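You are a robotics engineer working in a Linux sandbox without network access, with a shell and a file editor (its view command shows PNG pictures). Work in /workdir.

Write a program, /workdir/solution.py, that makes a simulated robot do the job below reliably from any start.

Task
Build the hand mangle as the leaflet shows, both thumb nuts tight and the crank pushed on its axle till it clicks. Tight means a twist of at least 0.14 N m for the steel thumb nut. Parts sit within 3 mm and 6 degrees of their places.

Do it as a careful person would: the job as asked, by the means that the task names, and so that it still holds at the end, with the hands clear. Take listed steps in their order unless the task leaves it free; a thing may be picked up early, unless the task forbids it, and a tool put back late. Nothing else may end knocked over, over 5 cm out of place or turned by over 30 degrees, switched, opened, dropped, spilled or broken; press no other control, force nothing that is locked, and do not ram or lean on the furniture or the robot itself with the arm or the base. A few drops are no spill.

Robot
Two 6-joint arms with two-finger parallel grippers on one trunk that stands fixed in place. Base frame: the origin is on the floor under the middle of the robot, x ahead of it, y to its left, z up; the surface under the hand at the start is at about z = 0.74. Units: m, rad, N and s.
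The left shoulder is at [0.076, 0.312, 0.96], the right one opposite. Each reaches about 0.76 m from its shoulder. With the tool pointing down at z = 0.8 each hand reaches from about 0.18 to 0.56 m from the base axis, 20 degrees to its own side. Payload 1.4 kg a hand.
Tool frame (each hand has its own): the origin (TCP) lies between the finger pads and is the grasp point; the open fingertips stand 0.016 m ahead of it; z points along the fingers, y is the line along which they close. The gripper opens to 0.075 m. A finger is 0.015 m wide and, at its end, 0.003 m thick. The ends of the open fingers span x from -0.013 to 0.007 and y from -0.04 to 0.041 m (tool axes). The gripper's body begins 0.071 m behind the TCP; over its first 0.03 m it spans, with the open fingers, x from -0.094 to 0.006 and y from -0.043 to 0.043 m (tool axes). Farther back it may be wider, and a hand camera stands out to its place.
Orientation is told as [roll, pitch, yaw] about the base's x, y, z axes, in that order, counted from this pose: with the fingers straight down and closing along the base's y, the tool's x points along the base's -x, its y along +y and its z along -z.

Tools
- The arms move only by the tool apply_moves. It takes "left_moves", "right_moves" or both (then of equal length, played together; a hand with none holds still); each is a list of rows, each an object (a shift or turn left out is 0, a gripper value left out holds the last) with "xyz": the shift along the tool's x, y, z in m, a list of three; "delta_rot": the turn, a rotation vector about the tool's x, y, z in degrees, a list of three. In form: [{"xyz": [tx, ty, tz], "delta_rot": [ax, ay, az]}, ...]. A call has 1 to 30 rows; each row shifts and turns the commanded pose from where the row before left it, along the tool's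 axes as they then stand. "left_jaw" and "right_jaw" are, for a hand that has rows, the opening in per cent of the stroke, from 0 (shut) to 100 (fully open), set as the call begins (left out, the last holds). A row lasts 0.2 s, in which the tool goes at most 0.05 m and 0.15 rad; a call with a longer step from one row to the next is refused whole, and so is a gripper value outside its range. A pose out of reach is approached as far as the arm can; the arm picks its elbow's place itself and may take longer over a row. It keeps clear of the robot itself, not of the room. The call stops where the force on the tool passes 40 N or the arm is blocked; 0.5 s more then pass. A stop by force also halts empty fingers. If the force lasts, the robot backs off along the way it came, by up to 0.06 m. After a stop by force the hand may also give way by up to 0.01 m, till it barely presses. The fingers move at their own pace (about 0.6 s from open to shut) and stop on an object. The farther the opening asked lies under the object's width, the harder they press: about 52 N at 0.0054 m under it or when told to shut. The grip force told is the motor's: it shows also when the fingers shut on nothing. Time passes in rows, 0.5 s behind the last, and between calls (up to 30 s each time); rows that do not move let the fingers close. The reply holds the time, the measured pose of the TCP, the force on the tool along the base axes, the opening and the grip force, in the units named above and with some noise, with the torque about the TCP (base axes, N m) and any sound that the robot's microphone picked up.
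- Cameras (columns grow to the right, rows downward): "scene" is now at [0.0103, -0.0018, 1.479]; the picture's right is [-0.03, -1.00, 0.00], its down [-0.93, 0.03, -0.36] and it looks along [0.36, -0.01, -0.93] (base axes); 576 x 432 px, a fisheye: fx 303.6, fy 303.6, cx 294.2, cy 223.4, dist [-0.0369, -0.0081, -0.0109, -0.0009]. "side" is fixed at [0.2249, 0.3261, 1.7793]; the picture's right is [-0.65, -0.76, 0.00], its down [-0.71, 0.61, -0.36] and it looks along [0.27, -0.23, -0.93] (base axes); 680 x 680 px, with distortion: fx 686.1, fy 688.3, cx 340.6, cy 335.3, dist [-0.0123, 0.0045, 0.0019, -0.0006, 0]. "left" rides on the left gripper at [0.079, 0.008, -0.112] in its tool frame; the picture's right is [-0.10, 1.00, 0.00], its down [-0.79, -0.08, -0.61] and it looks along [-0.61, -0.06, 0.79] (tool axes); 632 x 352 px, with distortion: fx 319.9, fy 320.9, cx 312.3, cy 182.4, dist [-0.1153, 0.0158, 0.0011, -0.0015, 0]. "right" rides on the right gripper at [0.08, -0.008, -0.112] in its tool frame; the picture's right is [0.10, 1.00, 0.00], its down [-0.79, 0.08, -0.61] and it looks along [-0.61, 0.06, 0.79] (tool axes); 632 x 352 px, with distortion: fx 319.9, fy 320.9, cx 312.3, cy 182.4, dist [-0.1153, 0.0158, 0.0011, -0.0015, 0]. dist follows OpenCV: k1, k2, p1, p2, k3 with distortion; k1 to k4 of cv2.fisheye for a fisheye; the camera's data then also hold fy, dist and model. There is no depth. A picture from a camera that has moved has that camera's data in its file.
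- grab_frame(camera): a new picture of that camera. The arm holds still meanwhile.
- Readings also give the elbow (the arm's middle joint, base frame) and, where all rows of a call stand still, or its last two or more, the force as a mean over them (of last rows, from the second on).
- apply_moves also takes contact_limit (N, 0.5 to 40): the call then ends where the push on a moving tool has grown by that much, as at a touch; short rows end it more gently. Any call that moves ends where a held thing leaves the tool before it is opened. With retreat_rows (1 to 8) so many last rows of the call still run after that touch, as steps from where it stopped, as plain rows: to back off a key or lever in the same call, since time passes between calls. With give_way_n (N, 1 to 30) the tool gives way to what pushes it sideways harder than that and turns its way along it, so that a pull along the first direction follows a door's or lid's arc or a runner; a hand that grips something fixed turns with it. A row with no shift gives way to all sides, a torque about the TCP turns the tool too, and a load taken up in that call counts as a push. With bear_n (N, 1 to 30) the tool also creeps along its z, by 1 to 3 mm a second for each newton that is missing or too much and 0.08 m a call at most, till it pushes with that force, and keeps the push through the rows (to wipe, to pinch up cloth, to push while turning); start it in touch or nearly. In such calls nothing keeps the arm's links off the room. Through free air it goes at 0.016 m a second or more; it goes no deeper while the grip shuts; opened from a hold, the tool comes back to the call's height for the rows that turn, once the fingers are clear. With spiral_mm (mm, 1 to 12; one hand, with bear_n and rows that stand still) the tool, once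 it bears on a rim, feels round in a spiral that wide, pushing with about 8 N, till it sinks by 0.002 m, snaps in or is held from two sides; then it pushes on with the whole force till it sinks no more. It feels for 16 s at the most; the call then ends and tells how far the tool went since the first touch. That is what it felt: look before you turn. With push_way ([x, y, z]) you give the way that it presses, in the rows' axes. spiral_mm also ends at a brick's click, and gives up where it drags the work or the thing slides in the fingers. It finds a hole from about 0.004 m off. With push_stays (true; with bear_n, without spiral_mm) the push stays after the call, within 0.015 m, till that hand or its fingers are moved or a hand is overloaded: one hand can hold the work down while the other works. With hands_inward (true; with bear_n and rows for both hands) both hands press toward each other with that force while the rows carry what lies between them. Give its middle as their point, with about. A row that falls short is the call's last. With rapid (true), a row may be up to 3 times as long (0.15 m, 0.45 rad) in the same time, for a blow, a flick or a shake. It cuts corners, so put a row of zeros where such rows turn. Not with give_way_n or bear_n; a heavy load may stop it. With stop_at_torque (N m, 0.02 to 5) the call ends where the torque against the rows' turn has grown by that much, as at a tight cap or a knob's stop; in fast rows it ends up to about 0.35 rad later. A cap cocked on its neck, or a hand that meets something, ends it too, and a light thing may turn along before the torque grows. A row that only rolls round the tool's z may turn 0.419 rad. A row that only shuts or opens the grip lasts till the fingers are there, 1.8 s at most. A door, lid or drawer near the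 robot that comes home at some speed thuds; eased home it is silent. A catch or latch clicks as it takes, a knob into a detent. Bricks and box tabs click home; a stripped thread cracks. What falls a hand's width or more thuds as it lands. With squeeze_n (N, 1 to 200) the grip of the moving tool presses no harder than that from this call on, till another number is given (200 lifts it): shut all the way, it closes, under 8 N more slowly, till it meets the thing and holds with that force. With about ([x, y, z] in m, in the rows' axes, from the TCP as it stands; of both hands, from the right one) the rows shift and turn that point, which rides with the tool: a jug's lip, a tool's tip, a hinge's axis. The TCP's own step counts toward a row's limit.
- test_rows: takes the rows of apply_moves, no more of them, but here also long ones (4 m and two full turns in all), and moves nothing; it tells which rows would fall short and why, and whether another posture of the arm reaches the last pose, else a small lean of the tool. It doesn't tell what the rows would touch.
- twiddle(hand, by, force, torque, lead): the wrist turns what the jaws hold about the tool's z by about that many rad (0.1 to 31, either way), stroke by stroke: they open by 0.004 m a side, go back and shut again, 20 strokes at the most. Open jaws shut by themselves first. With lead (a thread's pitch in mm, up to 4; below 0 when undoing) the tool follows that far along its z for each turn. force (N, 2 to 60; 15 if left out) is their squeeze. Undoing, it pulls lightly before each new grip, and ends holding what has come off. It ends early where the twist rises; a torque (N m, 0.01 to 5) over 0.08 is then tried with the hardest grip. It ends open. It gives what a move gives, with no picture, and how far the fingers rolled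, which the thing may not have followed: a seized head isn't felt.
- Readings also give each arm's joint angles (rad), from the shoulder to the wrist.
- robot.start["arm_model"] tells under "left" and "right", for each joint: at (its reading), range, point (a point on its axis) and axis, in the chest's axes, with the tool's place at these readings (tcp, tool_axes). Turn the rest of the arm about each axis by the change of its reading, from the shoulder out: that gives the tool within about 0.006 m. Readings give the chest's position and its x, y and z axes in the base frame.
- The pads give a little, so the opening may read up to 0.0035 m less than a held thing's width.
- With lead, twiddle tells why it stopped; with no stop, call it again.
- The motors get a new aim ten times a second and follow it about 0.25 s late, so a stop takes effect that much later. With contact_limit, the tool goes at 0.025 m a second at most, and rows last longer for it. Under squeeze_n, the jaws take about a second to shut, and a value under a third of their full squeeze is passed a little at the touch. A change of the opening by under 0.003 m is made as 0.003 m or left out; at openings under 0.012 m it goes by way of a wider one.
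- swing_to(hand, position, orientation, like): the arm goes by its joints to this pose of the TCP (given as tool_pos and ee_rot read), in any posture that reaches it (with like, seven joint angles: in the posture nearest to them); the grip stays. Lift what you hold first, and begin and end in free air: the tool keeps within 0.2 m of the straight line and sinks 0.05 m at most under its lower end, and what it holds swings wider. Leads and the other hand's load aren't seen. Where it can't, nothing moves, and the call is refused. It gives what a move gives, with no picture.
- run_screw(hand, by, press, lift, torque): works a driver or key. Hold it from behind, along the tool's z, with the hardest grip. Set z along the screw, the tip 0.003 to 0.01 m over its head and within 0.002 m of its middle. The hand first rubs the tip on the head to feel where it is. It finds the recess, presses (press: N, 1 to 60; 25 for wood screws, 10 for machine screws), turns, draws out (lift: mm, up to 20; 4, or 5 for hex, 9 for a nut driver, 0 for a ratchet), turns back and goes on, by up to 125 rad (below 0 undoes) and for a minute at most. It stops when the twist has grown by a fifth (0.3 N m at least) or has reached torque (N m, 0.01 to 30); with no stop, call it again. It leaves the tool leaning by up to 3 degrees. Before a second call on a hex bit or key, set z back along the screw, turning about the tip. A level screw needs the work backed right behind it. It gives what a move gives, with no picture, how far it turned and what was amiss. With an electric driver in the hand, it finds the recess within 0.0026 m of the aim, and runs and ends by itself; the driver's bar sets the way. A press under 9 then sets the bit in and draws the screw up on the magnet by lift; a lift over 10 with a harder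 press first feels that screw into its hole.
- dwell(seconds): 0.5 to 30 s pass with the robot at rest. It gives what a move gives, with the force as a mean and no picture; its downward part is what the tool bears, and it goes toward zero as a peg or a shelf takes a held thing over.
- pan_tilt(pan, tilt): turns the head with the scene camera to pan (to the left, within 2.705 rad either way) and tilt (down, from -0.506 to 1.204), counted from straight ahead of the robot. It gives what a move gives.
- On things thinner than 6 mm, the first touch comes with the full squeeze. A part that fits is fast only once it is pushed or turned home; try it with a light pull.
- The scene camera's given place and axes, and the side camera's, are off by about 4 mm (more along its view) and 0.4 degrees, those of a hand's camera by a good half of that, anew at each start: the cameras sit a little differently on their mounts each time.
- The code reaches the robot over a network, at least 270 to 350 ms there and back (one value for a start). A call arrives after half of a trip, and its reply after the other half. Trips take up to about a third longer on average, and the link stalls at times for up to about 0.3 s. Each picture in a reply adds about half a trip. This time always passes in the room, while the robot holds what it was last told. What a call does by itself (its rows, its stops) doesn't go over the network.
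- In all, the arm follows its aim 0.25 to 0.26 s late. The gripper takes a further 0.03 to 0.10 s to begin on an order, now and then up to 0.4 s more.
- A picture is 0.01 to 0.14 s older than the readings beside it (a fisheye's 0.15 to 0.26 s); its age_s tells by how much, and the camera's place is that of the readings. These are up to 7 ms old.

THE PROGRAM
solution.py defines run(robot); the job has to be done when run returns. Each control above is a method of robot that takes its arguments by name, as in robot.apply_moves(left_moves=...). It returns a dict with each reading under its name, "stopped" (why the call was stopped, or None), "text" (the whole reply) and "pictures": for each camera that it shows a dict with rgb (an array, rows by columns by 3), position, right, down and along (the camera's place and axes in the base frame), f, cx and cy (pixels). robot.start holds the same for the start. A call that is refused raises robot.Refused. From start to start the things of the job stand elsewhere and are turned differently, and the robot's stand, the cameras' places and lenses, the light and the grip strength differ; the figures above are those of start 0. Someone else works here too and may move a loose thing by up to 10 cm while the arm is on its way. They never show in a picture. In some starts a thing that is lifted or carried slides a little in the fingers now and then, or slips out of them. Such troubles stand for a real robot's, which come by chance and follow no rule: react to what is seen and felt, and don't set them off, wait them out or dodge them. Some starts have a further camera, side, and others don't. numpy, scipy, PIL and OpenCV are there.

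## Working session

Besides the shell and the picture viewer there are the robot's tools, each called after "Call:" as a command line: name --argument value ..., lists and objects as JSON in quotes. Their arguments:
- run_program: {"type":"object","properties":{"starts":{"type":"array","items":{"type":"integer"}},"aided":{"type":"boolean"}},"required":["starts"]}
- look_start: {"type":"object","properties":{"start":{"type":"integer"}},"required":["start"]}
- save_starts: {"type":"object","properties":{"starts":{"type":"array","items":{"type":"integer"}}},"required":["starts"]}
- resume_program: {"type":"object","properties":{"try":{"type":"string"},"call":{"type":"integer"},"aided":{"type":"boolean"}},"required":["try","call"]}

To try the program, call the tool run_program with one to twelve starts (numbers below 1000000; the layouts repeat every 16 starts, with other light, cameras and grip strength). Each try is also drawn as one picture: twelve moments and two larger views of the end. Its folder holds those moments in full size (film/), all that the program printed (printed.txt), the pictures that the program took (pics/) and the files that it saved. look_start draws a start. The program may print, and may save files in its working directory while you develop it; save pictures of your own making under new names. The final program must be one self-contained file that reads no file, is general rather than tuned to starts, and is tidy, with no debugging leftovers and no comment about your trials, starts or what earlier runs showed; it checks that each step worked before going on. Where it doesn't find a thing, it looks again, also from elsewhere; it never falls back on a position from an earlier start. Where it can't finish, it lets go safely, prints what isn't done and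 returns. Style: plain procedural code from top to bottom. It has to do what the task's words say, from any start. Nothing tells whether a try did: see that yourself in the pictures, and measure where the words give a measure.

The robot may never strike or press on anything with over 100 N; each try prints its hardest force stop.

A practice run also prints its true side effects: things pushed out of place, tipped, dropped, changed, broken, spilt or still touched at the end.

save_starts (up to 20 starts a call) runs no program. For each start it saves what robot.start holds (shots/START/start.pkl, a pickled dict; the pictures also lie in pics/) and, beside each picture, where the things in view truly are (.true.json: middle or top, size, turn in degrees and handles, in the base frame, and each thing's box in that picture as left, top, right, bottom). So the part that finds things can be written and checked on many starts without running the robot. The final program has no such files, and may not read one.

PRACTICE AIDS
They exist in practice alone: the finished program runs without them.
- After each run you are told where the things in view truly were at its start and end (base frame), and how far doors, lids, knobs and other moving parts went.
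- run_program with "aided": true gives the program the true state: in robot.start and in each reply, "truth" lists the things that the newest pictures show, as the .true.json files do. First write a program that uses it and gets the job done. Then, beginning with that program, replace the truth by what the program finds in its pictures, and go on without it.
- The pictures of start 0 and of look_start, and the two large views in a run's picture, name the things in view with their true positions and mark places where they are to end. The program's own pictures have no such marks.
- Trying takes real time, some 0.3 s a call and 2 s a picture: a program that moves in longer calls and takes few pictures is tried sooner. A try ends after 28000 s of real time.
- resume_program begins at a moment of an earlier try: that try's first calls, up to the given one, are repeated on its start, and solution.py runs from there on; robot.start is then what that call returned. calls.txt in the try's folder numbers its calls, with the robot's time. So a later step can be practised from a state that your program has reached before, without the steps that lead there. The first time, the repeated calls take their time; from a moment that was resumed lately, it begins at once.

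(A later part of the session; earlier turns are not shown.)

```bash
cd /workdir; cat src/f_planning.py
```

```text
# ---------------------------------------------------------------- where the parts go, and how to hold them

def pair(kind, z, x=0, flip=0):
    return [(kind, at(x, STUD_Y, z)), (kind, at(-x, -STUD_Y, z) @ turn(EZ, flip))]


# The leaflet's steps, in their order.
SEATS = [('pan', at(z=BASE_TOP)), *pair('frame', BASE_TOP, flip=np.pi), *pair('lower_bearing', 44),
         ('lower_roller', at(z=64.5)), ('upper_roller', at(z=98.5)), *pair('upper_bearing', 100.4), *pair('buffer', 119),
         ('bar', at(z=135)), *pair('nut', 149, STUD_X), ('apron', at(SOCKET_X, 0, BASE_TOP)), ('crank', at(0, -117, 98.5))]
# How far before its seat a part first meets its guides, and how far before it the fingers may let go (mm).
ENTRY = dict(pan=6, frame=136, lower_bearing=72, lower_roller=57.5, upper_roller=23.5, upper_bearing=15.6, buffer=9,
             bar=23, nut=9, apron=14, crank=21)
LET_GO = dict(lower_bearing=(0, 10, 22, 36), upper_bearing=(0, 4, 7), crank=(8,))
SYMMETRY = dict(dict.fromkeys(('pan', 'lower_bearing', 'upper_bearing', 'bar', 'apron'), turns(EZ, 2)),
                frame=turns(EZ, 1), crank=turns(EZ, 1), nut=turns(EZ, 24), upper_roller=turns(EY, 36),
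                lower_roller=products(turns(EZ, 2), turns(EY, 36)),
                buffer=products(turns(EZ, 24), about(8 * MM * EZ, turns(EX, 2))))
# A pinch: its point, the line that the fingers close along, the width there, and how much less it is liked.
BEARING_PINCHES = ([((x, 0, z), EY, 26, (z - 9) / 30 + abs(x) / 40) for x in (-5, 0, 5) for z in (9, 12, 15, 18)] +
                   [((0, y, z), EX, 26, .2 + (z - 9) / 30) for y in (-10, 10) for z in (9, 12, 15)])
ROLLER_PINCHES = [((0, y, 0), EX, 34, abs(y) / 120) for y in range(-60, 61, 20)]
PINCHES = dict(
    pan=[((0, y, z), EX, 55.6, abs(y) / 200 + z / 100) for y in range(-60, 61, 20) for z in (12, 16)] +
        [((0, y, 15), EY, 1.6, .8) for y in (-80, 80)] +
        [((x, y, 15), EX, 1.6, .15 + abs(y) / 100) for x in (-27, 27) for y in range(-60, 61, 20)],
    frame=[((0, 0, z), EX, 56, .1) for z in (60, 80)] + [((x, 0, z), EY, 15.6, 0) for x in (-18, 18) for z in (55, 70, 82)],
    lower_bearing=BEARING_PINCHES, upper_bearing=BEARING_PINCHES, lower_roller=ROLLER_PINCHES, upper_roller=ROLLER_PINCHES,
    buffer=[((0, 0, z), EY, 20.2, (z - 8) / 20) for z in (8, 10, 12)] + [((0, 0, 8), EZ, 16, .2)],
    bar=[((0, y, z), EX, 54, abs(y) / 150) for y in range(-60, 61, 20) for z in (7, 10)],
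    nut=[((0, 0, z), EY, 24, (z - 11) / 30) for z in (11, 13)] + [((0, 0, 8.5), EZ, 17, .3)],
    apron=[((0, y, 51.6), turn(EY, a * DEG)[:3, 0], 39.6, abs(y) / 200 + abs(a) / 100)
           for y in range(-60, 61, 20) for a in (-28, -20, -12, 0, 12, 20, 28)] + [((0, y, 25), EX, 12, .3) for y in (-42, 42)],
    crank=[((0, -15, z), EY, 6.7, .1) for z in (-25, -35)] + [((0, -10.5, 0), EY, 21, .3)] +
          [((0, y, -60), EZ, 24, .1) for y in (-32, -45)] + [((0, -10, 0), EX, 24, 0), ((0, -15, -35), EX, 23.2, 0)],
    board=[((-125, y, z), EY, 42.6, z / 20) for y in ROLLER_JIGS for z in (8.5, 9.5, 10.5, 11.5)] +
          [((x, APRON_JIG, z), EY, 26.8, z / 20) for x in (-27, -15) for z in (8.5, 10, 11.5)])
PINCH_AT, OPEN_WIDER, RELEASE_WIDER = 10 * MM, 14 * MM, 7 * MM
HANDLE_ROOM = box((-95, 30), (APRON_JIG - 32, APRON_JIG + 32), (0, 60), 'brown')
grasp_lists = {}


def grasps(kind):
    """The tool poses in a shape's frame at which the fingers fit round it, with widths and dislikes."""
    if kind not in grasp_lists:
        rows = []
        for point, axis, width, dislike in PINCHES[kind]:
            ways = products(bend(EY, axis), turns(EY, 36), turns(EZ, 2))
            G = at(*point) @ ways @ shift(-PINCH_AT * EZ)
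            fits = np.min([clearance(G @ shift(-back * EZ), hand_balls(min(width * MM + OPEN_WIDER, .075)),
                                     [(SHAPES[kind], at())], .005) for back in (0, .015)], axis=0) > .002
            fits &= clearance(G, finger_balls(width * MM + .002), [(SHAPES[kind], at())], .005) > -.0005
            rows += [(g, width * MM, dislike) for g in G[fits]]
        grasp_lists[kind] = [np.array(column) for column in zip(*rows)]
    return grasp_lists[kind]


def way_in(kind):
    return EY if kind == 'crank' else -EZ


def seat_poses(kind, seat):
    return seat @ (turns(EY, 24) if kind == 'crank' else SYMMETRY[kind])


def ease(hand, T, openings, posed, later=None):
    """Rates runs of tool poses T[run, step]: 1 for ample reach and room, below 0 where it can't be done.
    With later, the board is thought of as moved by that pose."""
    room = joints(hand, T if later is None else later @ T, False)[1].min(1)
    score = np.minimum(room - .03, 0) - 1
    for step in range(T.shape[1]):
        live = (room > .03) & (score > 0 if step else True)
        for opening in np.unique(openings[live, step]):
            i = np.flatnonzero(live & (openings[:, step] == opening))
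            gap = clearance(T[i, step], BODY_BALLS, posed, .01) / .01
            gap[gap > 0] = np.minimum(gap[gap > 0], clearance(T[i[gap > 0], step], finger_balls(opening), posed, .004) / .004)
            score[i] = np.minimum(score[i], gap) if step else np.minimum(gap, (room[i] - .03) / .12)
    return score


def pick_ease(hand, T, width, posed, later=None):
    """Rates taking hold at the tool poses T: coming in along the fingers, and lifting."""
    runs = np.stack([T, T @ at(z=-25), at(z=25) @ T], 1)
    return ease(hand, runs, np.minimum(width[:, None] + [OPEN_WIDER, OPEN_WIDER, 0], .075), posed, later)


def seat_ease(hand, kind, T, width, posed, later=None):
    """Rates the tool poses T at a part's seat, and tells how far before the seat to let go."""
    scores, drops, way = [], np.array(LET_GO.get(kind, [0])) * MM, way_in(kind)
    for drop in drops:
        end, entry = shift(-way * drop) @ T, shift(-way * (ENTRY[kind] + 14) * MM) @ T
        runs = np.stack([end, end @ at(z=-25), shift(-way * (ENTRY[kind] * MM + drop) / 2) @ T, entry], 1)
        score = ease(hand, runs, width[:, None] + [RELEASE_WIDER, RELEASE_WIDER, 0, 0], posed, later)
        scores.append(np.where(score > 0, score * (1 - drop / .05), score))
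    return np.max(scores, axis=0), drops[np.argmax(scores, axis=0)]


def surroundings(but, later=None, built=0):
    """The obstacles but some; with built, as they will be when so many steps are done."""
    back = at() if later is None else inv(later)
    posed = [(ROOM, back @ table()), (TRUNK, back @ stand())] + [(SHAPES['board'], at())] * ('board' not in but)
    done = [kind for kind, seat in SEATS[:built]]
    posed += [(shape_of(name), own_pose(name)) for name, thing in things.items() if name not in but and not thing['hand']
              and (thing['seat'] is not None or KINDS[name] not in done or KINDS[name] == KINDS[but[0]])]
    return posed + [(SHAPES[kind], own_pose('base') @ seat) for kind, seat in SEATS[len(built_in()):built]]


def pick_table(hand, name, later=None):
    """For each grasp: its rating where the thing lies now, and the best of its like tool poses."""
    G, width, dislike = grasps(KINDS[name])
    T = (own_pose(name) @ SYMMETRY[KINDS[name]])[None] @ G[:, None]
    score = np.full(T.shape[:2], -1.)
    down = T[..., 2, 2] < -.2
    score[down] = pick_ease(hand, T[down], np.broadcast_to(width[:, None], down.shape)[down], surroundings([name], later), later)
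    best = (score - .2 * strain(hand, T, later)).argmax(1)
    return score[np.arange(len(G)), best], T[np.arange(len(G)), best]


def strain(hand, T, later=None):
    """How far the wrist is from its middle, and the tool from pointing down."""
    q = joints(hand, T if later is None else later @ T, False)[0]
    return .15 * q[..., 5] ** 2 + .3 * (q[..., 4] - np.pi / 2) ** 2 + 1 + T[..., 2, 2]


def seat_table(hand, name, step, later=None):
    """For each grasp: its rating at the step's seat, the best of its like tool poses, and the gap to let go at."""
    kind, seat = SEATS[step]
    G, width, dislike = grasps(kind)
    T = seat_poses(kind, own_pose('base') @ seat)[None] @ G[:, None]
    score, drop = np.full(T.shape[:2], -1.), np.zeros(T.shape[:2])
    down = T[..., 2, 2] < (-.995 if kind == 'nut' else -.2)
    score[down], drop[down] = seat_ease(hand, kind, T[down], np.broadcast_to(width[:, None], down.shape)[down],
                                        surroundings([name], later, step), later)
    best = np.arange(len(G)), (score - .2 * strain(hand, T, later)).argmax(1)
    return score[best], T[best], drop[best]


def together(*scores):
    low = np.min(scores, axis=0)
    return np.where(low > 0, np.sqrt(np.abs(low)) + .3 * np.mean(scores, axis=0), low - 5)


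def direct_plan(name, step, later=None):
    """The best way to take a thing from where it lies straight to the step's seat."""
    G, width, dislike = grasps(KINDS[name])
    plans = []
    for hand in SIDE:
        taking, take = pick_table(hand, name, later)
        setting, goal, drop = seat_table(hand, name, step, later)
        score = together(taking, setting) - .5 * dislike - .1 * strain(hand, goal, later) - .05 * strain(hand, take, later)
        j = score.argmax()
        plans.append(dict(score=score[j], hand=hand, take=inv(own_pose(name)) @ take[j], width=width[j],
                          goal=goal[j], grasp=G[j], drop=drop[j]))
    return max(plans, key=lambda plan: plan['score'])


def grounded(kind, T):
    return shift(-((T[..., 2, :3] @ SHAPES[kind]['V'].T).min(-1) + T[..., 2, 3])[..., None] * EZ) @ T


def rests(kind):
    """The poses in which a shape stands firmly on a flat top, the usual one first."""
    T = grounded(kind, np.array([turn(EY, np.pi / 2)] * (kind == 'crank') + [*turns(EY, 4), *turn(EX, [np.pi / 2, -np.pi / 2])]))
    P = move(T, SKIN[kind])
    aside = np.where(P[..., 2:] < .0016, (P - P.mean(1, keepdims=True)) @ turns(EZ, 12)[:, :3, 0].T, -1).max(1).min(1)
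    return T[(aside > .14 * P[..., 2].mean(1)) | (np.arange(len(T)) == 0)]


def flat_ease(T, width):
    """Rates tool poses by the hand's room over a flat top at height 0."""
    def room(B):
        return (T[..., 2, :3] @ B[:, :3].T + T[..., 2, 3:] - B[:, 3]).min(-1)
    fingers = room(balls([finger['V'] for finger in FINGERS.values()], 0)) - np.abs(T[..., 2, 1]) * (width + OPEN_WIDER) / 2
    return np.minimum(np.minimum(room(BODY_BALLS) / .01, fingers / .004), 1)


def reach_ease(hand, T, later=None):
    room = joints(hand, T if later is None else later @ T, False)[1]
    return np.minimum((room - .06) / .15, 1)


def free_places(name, rest):
    """Poses on the board in which a thing would lie well clear of the others."""
    kind = KINDS[name]
    centred = shift(-move(rest, SHAPES[kind]['mid']) * [1, 1, 0])
    T = products(shift(grid(np.arange(-200, 61, 32), np.arange(-330, 320, 32), [0]) * MM), turns(EZ, 12), centred)
    points = move(rest, SKIN[kind][::len(SKIN[kind]) // 50 + 1])
    P = move(T, points) / MM
    T = T[((P[..., 0] > BOARD_X[0] + 20) & (P[..., 0] < BOARD_X[1] - 5) & (P[..., 1] > BOARD_Y[0] + 10) & (P[..., 1] < BOARD_Y[1] - 10)).all(1)]
    others = [(dict(SHAPES['board'], pieces=SHAPES['board']['pieces'][1:] + [HANDLE_ROOM]), at())] + surroundings([name])[3:]
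    gap = clearance(T, balls(points, 0), others, .025)
    return T[gap > .01], gap[gap > .01] / .025


def staging_plan(name, step, later=None):
    """The best way to lay a thing down anew so that it can go to its seat from there, or be set upright."""
    kind = KINDS[name]
    G, width, dislike = grasps(kind)
    tilts = np.array([0, -10, 10, -20, 20] if SHAPES[kind]['radius'] < .03 else [0]) * DEG
    R = rests(kind)
    # put_down[rest, tilt, grasp]: the tool's pose as the thing, tilted about the line of the pinch, touches the top
    put_down = grounded(kind, R[:, None, None] @ G @ turn(EY, tilts)[:, None] @ inv(G)) @ G
    putting = np.minimum(flat_ease(put_down, width), np.where(np.abs(put_down[..., 2, 1]) < .6, 1 - np.abs(tilts)[:, None] * 1.8, -1))
    lying = flat_ease(R[:, None] @ G, width)
    taking, take = zip(*(pick_table(hand, name) for hand in SIDE))
    setting = np.array([seat_table(hand, name, step, later)[0] for hand in SIDE])
    hands, plans = list(SIDE), []
    for r, rest in enumerate(R):
        onward = together(*np.broadcast_arrays(lying[r], [putting[0].max(0)] * 2 if r else setting))
        now = together(*np.broadcast_arrays(np.array(taking), putting[r].max(0))) - .5 * dislike
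        if now.max() < -1 or onward.max() < -1:
            continue
        places, roomy = free_places(name, rest)
        ranked = []
        for liking, poses, moved in ((now, put_down[r, putting[r].argmax(0), np.arange(len(G))], None), (onward - .5 * dislike, rest @ G, later)):
            options = [(h, j) for h in range(2) for j in peaks(liking[h], np.c_[G[:, :3, 1:3].reshape(-1, 6), G[:, :3, 3] * 10], .2, 7) if liking[h, j] > -1]
            T = np.array([places @ poses[j] for h, j in options])
            score = np.array([liking[h, j] + 1.5 * reach_ease(hands[h], t, moved) - .1 * strain(hands[h], t, moved) for (h, j), t in zip(options, T)])
            ranked.append((np.array(options)[score.argmax(0)], T[score.argmax(0), np.arange(len(places))], score.max(0)))
        (first, goal, a), (second, again, b) = ranked
        far = np.linalg.norm(places[:, :3, 3] - middle(name), axis=1)
        total = a + .7 * b + .5 * roomy - .6 * far - 1.8 * (r > 0)
        for i in peaks(total, places[:, :2, [0, 3]].reshape(-1, 4) * [.05, 1, .05, 1], .02, 25):
            (h, j), (k, m) = first[i], second[i]
            here = pick_ease(hands[h], at(z=1) @ goal[i][None], width[[j]], surroundings([name]))[0]
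            next_time = pick_ease(hands[k], again[i][None], width[[m]], surroundings([name], later), later)[0]
            plans.append(dict(score=total[i] + together(here) + .2 * together(next_time), possible=here > 0, hand=hands[h],
                              take=inv(own_pose(name)) @ take[h][j], width=width[j], goal=goal[i], grasp=G[j], rest=places[i] @ rest))
    return max((plan for plan in plans if plan['possible']), key=lambda plan: plan['score'], default=None)


def handle_plan(hand, later, but=()):
    """The best hold on a jig for one hand to move the board by later, with some things thought away."""
    G, width, dislike = grasps('board')
    own = np.flatnonzero((G[:, 1, 3] * SIDE[hand] > 0) & (G[:, 2, 2] < -.2))
    G, width = G[own], width[own]
    runs, openings = np.stack([G, G @ at(z=-25), G], 1), width[:, None] + [OPEN_WIDER, OPEN_WIDER, 0]
    scores = [ease(hand, runs, openings, surroundings([*but, 'board'], moved), moved) for moved in (None, later)]
    # the command has to lead the soft wrist by much, and must still be within the joints' range
    q = joints(hand, np.array([G, later @ G]), False)[0]
    pull = 12 * (unit(move(later, G[0, :3, 3]) - G[0, :3, 3]) + EZ) @ stand()[:3, :3]
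    lead = pull @ jacobian(hand, q)[..., :3, :] / STIFFNESS
    spare = np.minimum(np.minimum(q + lead - Q_LOW, Q_HIGH - q - lead).min((0, 2)), 0)
    j = (together(*scores) - dislike[own] + 3 * spare - np.abs(lead).max((0, 2))).argmax()
    return dict(score=together(*scores)[j], take=G[j], width=width[j])
```

```bash
cd /workdir; cat src/h_handling.py src/i_building.py src/j_finishing.py
```

```text
# ---------------------------------------------------------------- taking hold and letting go

SQUEEZE = dict(buffer=15)
AXIS = dict(nut=EZ, buffer=EZ, lower_roller=EY, upper_roller=EY)


def hover(robot, hand, T, width):
    """Brings the open fingers just before the tool pose T, and looks."""
    travel(robot, hand, joints(hand, T @ at(z=-50))[0], **jaw(hand, width + OPEN_WIDER))
    glide(robot, hand, run_up(hand, T @ at(z=-28), T[:3, 2], .012))
    look(robot, hand)


def come_to(robot, hand, name, plan):
    """Brings the open fingers round a thing. Tells whether the thing was there as planned."""
    planned, V = own_pose(name), shape_of(name)['V']
    hover(robot, hand, planned @ plan['take'], plan['width'])
    if name not in things or np.linalg.norm(move(own_pose(name), V) - move(planned, V), axis=1).max() > .006:
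        return False
    arrive(robot, hand, own_pose(name) @ plan['take'])
    return True


def pick(robot, name, plan):
    """Grips a thing and lifts it. Tells whether it is held."""
    hand, arm = plan['hand'], arms[plan['hand']]
    if not come_to(robot, hand, name, plan):
        return False
    lying = own_pose(name) @ plan['take'] @ inv(plan['grasp'])
    set_jaws(robot, hand, 0, 6, squeeze_n=SQUEEZE.get(KINDS[name], 200))
    album.clear()
    if not -.003 - .004 * (KINDS[name] in SQUEEZE) < arm['opening'] - plan['width'] < .002 or arm['opening'] < .0008:
        let_go(robot, hand, plan['width'] + OPEN_WIDER)
        del things[name]
        return False
    # the pads centre the thing and square it up; along them it stays where it was
    off = untwist(inv(tool(hand)) @ lying @ plan['grasp']) * [1, 0, 1, 0, 1, 0]
    put(name, twist(off) @ inv(plan['grasp']), np.array([1, .6, 1, 15, 30, 15]) * 1e-3, hand)
    arm.update(grip=arm['opening'], origin=dict(plan, goal=tool(hand), rest=lying))
    withdraw(robot, hand, name, .035)
    return True


def let_go(robot, hand, opening):
    """Opens the fingers without a jerk and draws back along them."""
    play(robot, {hand: between([arms[hand]['aim'], relax(hand)], [.5, 1])})
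    set_jaws(robot, hand, opening)
    name = held(hand)
    if name:
        put(name, where(name), spread(2, 30))
    straight(robot, hand, tool(hand) @ at(z=-35), .007)
    album.clear()


def check_grip(robot, hand, name):
    """Looks at a held thing, which may have slid in the fingers. Tells whether it looks as it should."""
    if arms[hand]['opening'] < .6 * arms[hand]['grip']:
        raise Stopped('slipped out')
    loosen(name, spread(.3, 5))
    pic = look(robot, hand)
    if pic['matches'].get(name, (0, 0))[0] > .5:
        return True
    before = things[name]
    rating, weight = retrace(pic, name, np.array([4, .7, 4, 30, 150, 30]) * 1e-3)
    if things[name] is not before:
        look(robot, hand)
    return rating > .35 or weight < .3


def carrying(name, poses, near, axis=None):
    """The tool pose, as like the one given as can be, that brings a held thing to one of the poses.
    The thing may be turned about its axis."""
    options = poses @ inv(own_pose(name))
    best = (options[:, :3, :3] * near[:3, :3]).sum((1, 2)).argmax()
    if axis is None:
        return options[best]
    angle = untwist(near @ inv(options[best]))[3:] @ poses[best, :3, :3] @ axis
    return poses[best] @ turn(axis, angle) @ inv(own_pose(name))


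def lay_down(robot, name, plan):
    """Sets a held thing down at its planned place."""
    hand, kind = plan['hand'], KINDS[name]
    poses = plan['goal'] @ inv(plan['grasp']) @ SYMMETRY[kind]
    travel(robot, hand, joints(hand, at(z=35) @ carrying(name, poses, plan['goal'], AXIS.get(kind)))[0])
    check_grip(robot, hand, name)
    T = carrying(name, poses, plan['goal'], AXIS.get(kind))
    glide(robot, hand, run_up(hand, at(z=9) @ T, -EZ, .012))
    straight(robot, hand, at(z=-1.5) @ T, .003)
    off = untwist(where(name) @ inv(T @ own_pose(name)))[5] * EZ
    there = about(middle(name), spin(off)) @ shift((middle(name) - move(T @ own_pose(name), shape_of(name)['mid'])) * [1, 1, 0])
    let_go(robot, hand, plan['width'] + OPEN_WIDER)
    put(name, there @ plan['rest'], spread(2, 2 / shape_of(name)['radius']) * ON_FLAT)
    look(robot, hand)


def restage(robot, name, step, later=None):
    """Lays a thing down anew, better for the step. Tells whether there was a way to."""
    plan = staging_plan(name, step, later)
    if plan and pick(robot, name, plan):
        lay_down(robot, name, plan)
    return plan is not None


def free_hands(robot):
    """After a stop: draws the hands back, and puts what one still holds where it was taken from."""
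    note(robot.dwell(seconds=.6))
    album.clear()
    for hand, arm in arms.items():
        name = held(hand)
        if name and arm['opening'] < .6 * arm['grip']:
            world['last'][name] = grounded(KINDS[name], where(name))
            del things[name]
        elif name:
            withdraw(robot, hand, name)
            lay_down(robot, name, arm['origin'])
        elif arm['adrift'] or arm['busy']:
            let_go(robot, hand, arm['opening'] + RELEASE_WIDER)
        arm['busy'] = False


def withdraw(robot, hand, name, least=.01):
    """Takes a held thing straight out of the guides that it may be in."""
    back = -way_in(KINDS[name]) if middle(name)[2] > .04 else EZ
    lifts = np.arange(least, .17, .01)
    gaps = clearance(shift(np.outer(lifts, back)) @ where(name), balls(SKIN[KINDS[name]], 0), surroundings([name]))
    straight(robot, hand, shift(back * lifts[np.argmax(gaps > .008)]) @ tool(hand), .008)


# ---------------------------------------------------------------- moving the board

def drag_board(robot, goal, tolerance):
    """Moves the board by its jigs until the robot stands at goal on it. Tells whether it got there."""
    for hand, arm in arms.items():
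        plan = handle_plan(hand, stand() @ inv(goal))
        hover(robot, hand, plan['take'], plan['width'])
        arrive(robot, hand, at(z=-1.5) @ plan['take'])
        arm['busy'] = True
        set_jaws(robot, hand, 0, 4, squeeze_n=200)
        if not -.003 < arm['opening'] - plan['width'] < .002:
            raise Stopped('no hold on the board')
    grips, pulls = {hand: tool(hand) for hand in SIDE}, dict.fromkeys(SIDE, 5.)
    for _ in range(30):
        if board_error(goal) < tolerance or any(arm['opening'] < .02 for arm in arms.values()):
            break
        haul(robot, grips, twist(untwist(stand() @ inv(goal)) * min(1, .015 / board_error(goal)) * [1, 1, 0, 0, 0, 1]), pulls)
    play(robot, {hand: between([arms[hand]['aim'], relax(hand)], [.25, .5, .75, 1]) for hand in SIDE})
    follow_board(grips)
    for hand, arm in arms.items():
        let_go(robot, hand, arm['opening'] + OPEN_WIDER)
    for hand, arm in arms.items():
        arm['busy'] = False
        look(robot, hand)
    return board_error(goal) < 2 * tolerance


def haul(robot, grips, step, pulls):
    """Moves the gripped board by one step, learning the pull that this takes. Pulling upward too eases the friction."""
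    ways = {hand: unit((step @ T - T)[:3, 3]) for hand, T in grips.items()}
    paths = {hand: pushing(hand, step @ grips[hand], pulls[hand] * ways[hand] + (pulls[hand] + 2) * EZ, PINCH_AT * EZ, .004) for hand in SIDE}
    count = max(len(path) for path in paths.values())
    play(robot, {hand: between(path, np.linspace(0, len(path) - 1, count)) for hand, path in paths.items()})
    for hand in SIDE:
        pulls[hand] = np.clip(pulls[hand] - 80 * miss(hand, step @ grips[hand], PINCH_AT * EZ) @ ways[hand], 0, 13)
    follow_board(grips)


def follow_board(grips):
    """Reckons where the board is from the two hands that hold it."""
    holds, tips = (move(np.array(poses), PINCH_AT * EZ) * [1, 1, 0] for poses in ([*grips.values()], [tool(hand) for hand in SIDE]))
    swing = about(holds.mean(0), bend(unit(holds[1] - holds[0]), unit(tips[1] - tips[0])))
    world['stand'] = inv(shift((tips - holds).mean(0)) @ swing) @ stand()
    world['X'][SLOT['stand']] = 0
    loosen('stand', np.array([1.5, 1.5, 0, 0, 0, 4]) * 1e-3)


def board_error(goal):
    """How far the mangle's base is from where it would be with the robot standing at goal."""
    ends = np.array([[0, .13, 0], [0, -.13, 0]])
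    return np.linalg.norm((move(stand() @ inv(goal), ends) - ends)[:, :2], axis=1).max()


# ---------------------------------------------------------------- putting a part in its seat

GUIDE = dict(lower_bearing='frame', lower_roller='lower_bearing', upper_roller='frame', upper_bearing='frame',
             buffer='upper_bearing', crank='upper_roller')
GIVE = .12 * MM  # how far the readings run on for each newton of push
NUDGES = grid(np.arange(-14, 15), np.arange(-14, 15)) * .3 * MM


def seat_of(step):
    """The step's seat, shifted as the parts that guide it are."""
    kind, seat = SEATS[step][0], own_pose('base') @ SEATS[step][1]
    shifts = []
    for name in built_in():
        nominal = own_pose('base') @ things[name]['seat']
        if KINDS[name] == GUIDE.get(kind) and nominal[1, 3] * seat[1, 3] > -.002:
            V = move(nominal, shape_of(name)['V'])
            point = np.clip(seat[:3, 3], V.min(0), V.max(0))
            shifts.append(move(own_pose(name) @ inv(nominal), point) - point)
    return shift(np.mean(shifts or [np.zeros(3)], axis=0) * [1, 1, kind == 'crank']) @ seat


def seating(name, step, plan, gap=0):
    """The tool pose at which the held part is so far before its seat."""
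    kind = KINDS[name]
    T = carrying(name, seat_poses(kind, seat_of(step)), plan['goal'], EY if kind == 'crank' else AXIS.get(kind))
    return shift(-way_in(kind) * gap) @ T


def leading_points(name, T):
    """The points of a held part, in the tool, that lead when the tool is at T."""
    kind = KINDS[name]
    V = move(own_pose(name), shape_of(name)['V'])
    ahead = move(T, V) @ way_in(kind)
    return V[ahead > ahead.max() - .008]


def gap_left(name, step, plan):
    T = seating(name, step, plan)
    return -miss(plan['hand'], T, leading_points(name, T)).mean(0) @ way_in(KINDS[name])


def waiting_pose(name, step, plan):
    """A roomy place from which the held part can come before its guides."""
    hand, kind = plan['hand'], KINDS[name]
    offsets = grid([0, -.008, .008], [.026, .04, .055]) @ [EX, -way_in(kind)]
    T = shift(offsets) @ seating(name, step, plan, ENTRY[kind] * MM)
    room = np.minimum(joints(hand, T, False)[1], .05)
    return T[(clearance(T, laden_balls(hand), obstacles(), .012) + room - .05 * np.abs(offsets).sum(1)).argmax()]


def line_up(robot, name, step, plan, nudge):
    """Brings the held part just before its guides, again and again until the picture shows it in line.
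    Returns how far it is off the way to its seat."""
    hand, way = plan['hand'], way_in(KINDS[name])
    for count in range(5):
        glide(robot, hand, run_up(hand, shift(nudge) @ seating(name, step, plan, ENTRY[KINDS[name]] * MM + .005), way, .012))
        if not check_grip(robot, hand, name):
            raise Stopped('the part does not look right')
        T = seating(name, step, plan)
        off = miss(hand, T, leading_points(name, T))
        if np.linalg.norm(np.cross(off - nudge, way), axis=1).max() < (.7 + .2 * count) * MM:
            break
    return off.mean(0)


def sink(robot, name, step, plan, end):
    """Moves the held part into its guides, pressing where it sticks. Returns how far from end it stays."""
    hand, way = plan['hand'], way_in(KINDS[name])
    entry, force, gap = ENTRY[KINDS[name]] * MM, 0, gap_left(name, step, plan)
    for _ in range(20):
        inside = gap < entry - .004
        if gap < end + .001 or force > (12 if inside else 4):
            break
        advance = .001 if force else min(gap - end + .001, .03 if inside else gap - entry + .007)
        T = seating(name, step, plan, gap - advance) if inside else shift(way * advance) @ tool(hand)
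        play(robot, {hand: pushing(hand, T, force * way, leading_points(name, T).mean(0))})
        progress, gap = gap - gap_left(name, step, plan), gap_left(name, step, plan)
        force = 0 if progress > (.002 if force else advance - .003 - .3 * advance * inside) and progress > .001 else force + 4
    return gap - end + GIVE * force


def insert(robot, name, step, plan, end):
    """Brings a held part within end of its seat. Where it does not go in, the next try is at the likeliest place left."""
    hand, kind = plan['hand'], KINDS[name]
    way, entry = way_in(kind), ENTRY[kind] * MM
    across = np.array([EX, np.cross(EX, way)])
    fits = np.exp(-(np.linalg.norm(NUDGES[:, None] - NUDGES, axis=2) / .0012) ** 4)
    chance = np.exp(-.5 * (NUDGES ** 2).sum(1) / .0013 ** 2)
    travel(robot, hand, joints(hand, waiting_pose(name, step, plan))[0])
    check_grip(robot, hand, name)
    for _ in range(12):
        off = across @ line_up(robot, name, step, plan, NUDGES[(fits @ chance).argmax()] @ across)
        left = sink(robot, name, step, plan, end)
        for _ in range(2):
            if .0025 < left < entry - end - .005:
                straight(robot, hand, seating(name, step, plan, min(end + left + .008, entry - .003)), .004)
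                jolt(.6)
                check_grip(robot, hand, name)
                left = sink(robot, name, step, plan, end)
        if left < np.clip(entry - end - .005, .0025, .005):
            return True
        chance *= 1 - .8 * fits[np.linalg.norm(NUDGES - off, axis=1).argmin()]
        jolt(.6)
        straight(robot, hand, shift(way * (gap_left(name, step, plan) - entry - .012)) @ tool(hand), .008)
    return False


def displacement(name):
    """How far a built-in part is from its seat, at most."""
    V = shape_of(name)['V']
    axis = EY if KINDS[name] == 'crank' else AXIS.get(KINDS[name])
    V = V if axis is None else np.outer(V @ axis, axis)
    return np.linalg.norm(move(own_pose(name), V) - move(own_pose('base') @ things[name]['seat'], V), axis=1).max()


def sits(robot, hand, name, sigma):
    """Looks whether a part is in its seat, from further places if the hand's own view leaves a doubt."""
    for askew in (None, .6, -.6):
        pic = look(robot, hand) if askew is None else view(robot, middle(name), .2, askew=askew)
        match, amount = pic['matches'].get(name, (0, 0))
        if match < .5 and amount:
            retrace(pic, name, sigma)
            match, amount = look(robot, pic['hand'])['matches'].get(name, (0, 0))
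        if match > .4 and amount > 12 and displacement(name) < .0025:
            return True
    return match > .3 and displacement(name) < .003


def release(robot, name, step, plan):
    """Lets a part go in its guides and looks whether it sits."""
    hand = plan['hand']
    T = seating(name, step, plan) @ own_pose(name)
    let_go(robot, hand, plan['width'] + RELEASE_WIDER)
    put(name, T, spread(1, 15), seat=SEATS[step][1] @ inv(seat_of(step)) @ T)
    jolt(.6)
    if KINDS[name] != 'crank' and not sits(robot, hand, name, np.array([2, 2, 3 + plan['drop'] / MM / 2, 60, 60, 60]) * 1e-3):
        things[name]['seat'] = None
    return things[name]['seat'] is not None


def next_part(robot, step):
    """The part for a step, if it can be found: of two, the one that lies more to the seat's side."""
    kind, seat = SEATS[step]
    names = [name for name in KINDS if KINDS[name] == kind and name not in built_in()]
    found = [name for name in names if name in things or find(robot, name)]
    return max(found, key=lambda name: middle(name) @ [-.2, np.sign(seat[1, 3]), 0], default=None)


def try_step(robot, step):
    """One attempt at a step of the leaflet. Tells whether it is done."""
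    name = next_part(robot, step)
    if name is None:
        return False
    plan = direct_plan(name, step)
    if plan['score'] < .45 and restage(robot, name, step) or plan['score'] < -1 or not pick(robot, name, plan):
        return False
    kind = KINDS[name]
    if not insert(robot, name, step, plan, (ENTRY[kind] - 1) * MM if kind == 'nut' else plan['drop']):
        raise Stopped('does not go in')
    if kind == 'nut':
        return screw_on(robot, name, step, plan)
    return release(robot, name, step, plan)


def in_jig(name):
    return name in JIG_PLACES and np.linalg.norm(middle(name) - move(JIG_PLACES[name], shape_of(name)['mid'])) < .025


def lies_well(name, later):
    """Whether a thing lies flat on the board, where it will ride along and can be taken afterwards."""
    T, (x, y, z) = own_pose(name), middle(name) / MM
    flat = move(T, shape_of(name)['V'])[:, 2].min() > -.002 and np.abs(T[2, :3]).max() > .99
    rolls = KINDS[name] in ('nut', 'buffer') and abs(T[2, 2]) < .9
    inside = BOARD_X[0] + 8 < x < BOARD_X[1] - 12 and BOARD_Y[0] + 8 < y < BOARD_Y[1] - 8
    others = {other for other in loose() if not in_jig(other)}
    in_the_way = any(handle_plan(hand, later, others - {name})['score'] < min(.6, .8 * handle_plan(hand, later, others)['score']) for hand in SIDE)
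    return flat and inside and not rolls and not in_the_way and max(pick_table(hand, name, later)[0].max() for hand in SIDE) > .4


def gather(robot, name, later):
    """One attempt to have a thing lie well on the board. Tells whether nothing more is to be done for it."""
    if name not in things and not find(robot, name) or in_jig(name) or lies_well(name, later):
        return True
    steps = [step for step, (kind, seat) in enumerate(SEATS) if kind == KINDS[name]]
    return not restage(robot, name, steps[-int(middle(name)[1] < 0)], later)


def persist(robot, attempts, action, *arguments):
    """Repeats an action until it tells of success, freeing the hands after each stop."""
    stopped = False
    for _ in range(attempts):
        try:
            if stopped:
                free_hands(robot)
                stopped = False
            if action(robot, *arguments):
                return True
        except (Stopped, robot.Refused):
            stopped = True
    return False


# ---------------------------------------------------------------- pressing the crank home

TIP = 16 * MM * EZ


def poke_pose(hand, point, way, force, but):
    """The best tool pose for the shut fingertips to press on a point."""
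    a, b, roll = grid(np.arange(-40, 41, 10), np.arange(-40, 41, 10), np.arange(0, 360, 30)).T * DEG
    T = shift(point) @ bend(EZ, way + 1e-6 * EX) @ spin(np.c_[a, b, 0 * a]) @ turn(EZ, roll) @ shift(-TIP)
    score = ease(hand, np.stack([shift(-way * back) @ T for back in (.008, .04)], 1), np.zeros((len(T), 2)), surroundings(but))
    q = joints(hand, T, False)[0]
    lead = force * way @ stand()[:3, :3] @ jacobian(hand, q, TIP)[:, :3] / STIFFNESS
    score = together(score) - 3 * np.abs(lead).max(1) - .3 * np.hypot(a, b) - .1 * q[:, 5] ** 2 - .3 * (q[:, 4] - np.pi / 2) ** 2
    return T[score.argmax()]


def poke(robot, hand, T, way):
    """Brings the shut fingertips just before the tool pose T."""
    travel(robot, hand, joints(hand, shift(-way * .04) @ T)[0], **jaw(hand, 0))
    for _ in range(3):
        glide(robot, hand, run_up(hand, shift(-way * .007) @ T, way, .012))
        look(robot, hand)
        if np.linalg.norm(np.cross(miss(hand, T, TIP), way)) < .002:
            break
    arms[hand]['busy'] = True


def back_off(robot, hand, way):
    play(robot, {hand: between([arms[hand]['aim'], relax(hand)], [.25, .5, .75, 1])})
    straight(robot, hand, shift(-way * .03) @ tool(hand), .007)
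    arms[hand]['busy'] = False


def hub_face():
    return move(own_pose('crank'), -21 * MM * EY)


def press_crank(robot):
    """Presses the crank along its axle while the left hand holds the mangle down. Tells whether it clicked."""
    T = poke_pose('left', move(own_pose('bar'), [0, 0, 14 * MM]) + .02 * EY, -EZ, 15, ['board'])
    poke(robot, 'left', T, -EZ)
    T = poke_pose('right', hub_face(), EY, 25, ['board'])
    poke(robot, 'right', T, EY)
    play(robot, {'left': pushing('left', at(z=-8) @ tool('left'), -10 * EZ, TIP)})
    T, clicked = tool('right'), False
    for force in range(2, 33, 3):
        ahead = -miss('right', T, TIP) @ EY
        reply = play(robot, {'right': pushing('right', shift(EY * (.006 - ahead)) @ T, force * EY, TIP)})
        say('press', force, miss('right', T, TIP) * 1e3, reply['right_contact_force'], reply['left_contact_force'], reply.get('heard'))
        clicked = 'click' in str(reply.get('heard'))
        if clicked:
            break
    back_off(robot, 'right', EY)
    back_off(robot, 'left', -EZ)
    jolt(1.5)
    loosen('crank', spread(4, 100))
    look(robot, 'right')
    return clicked
```

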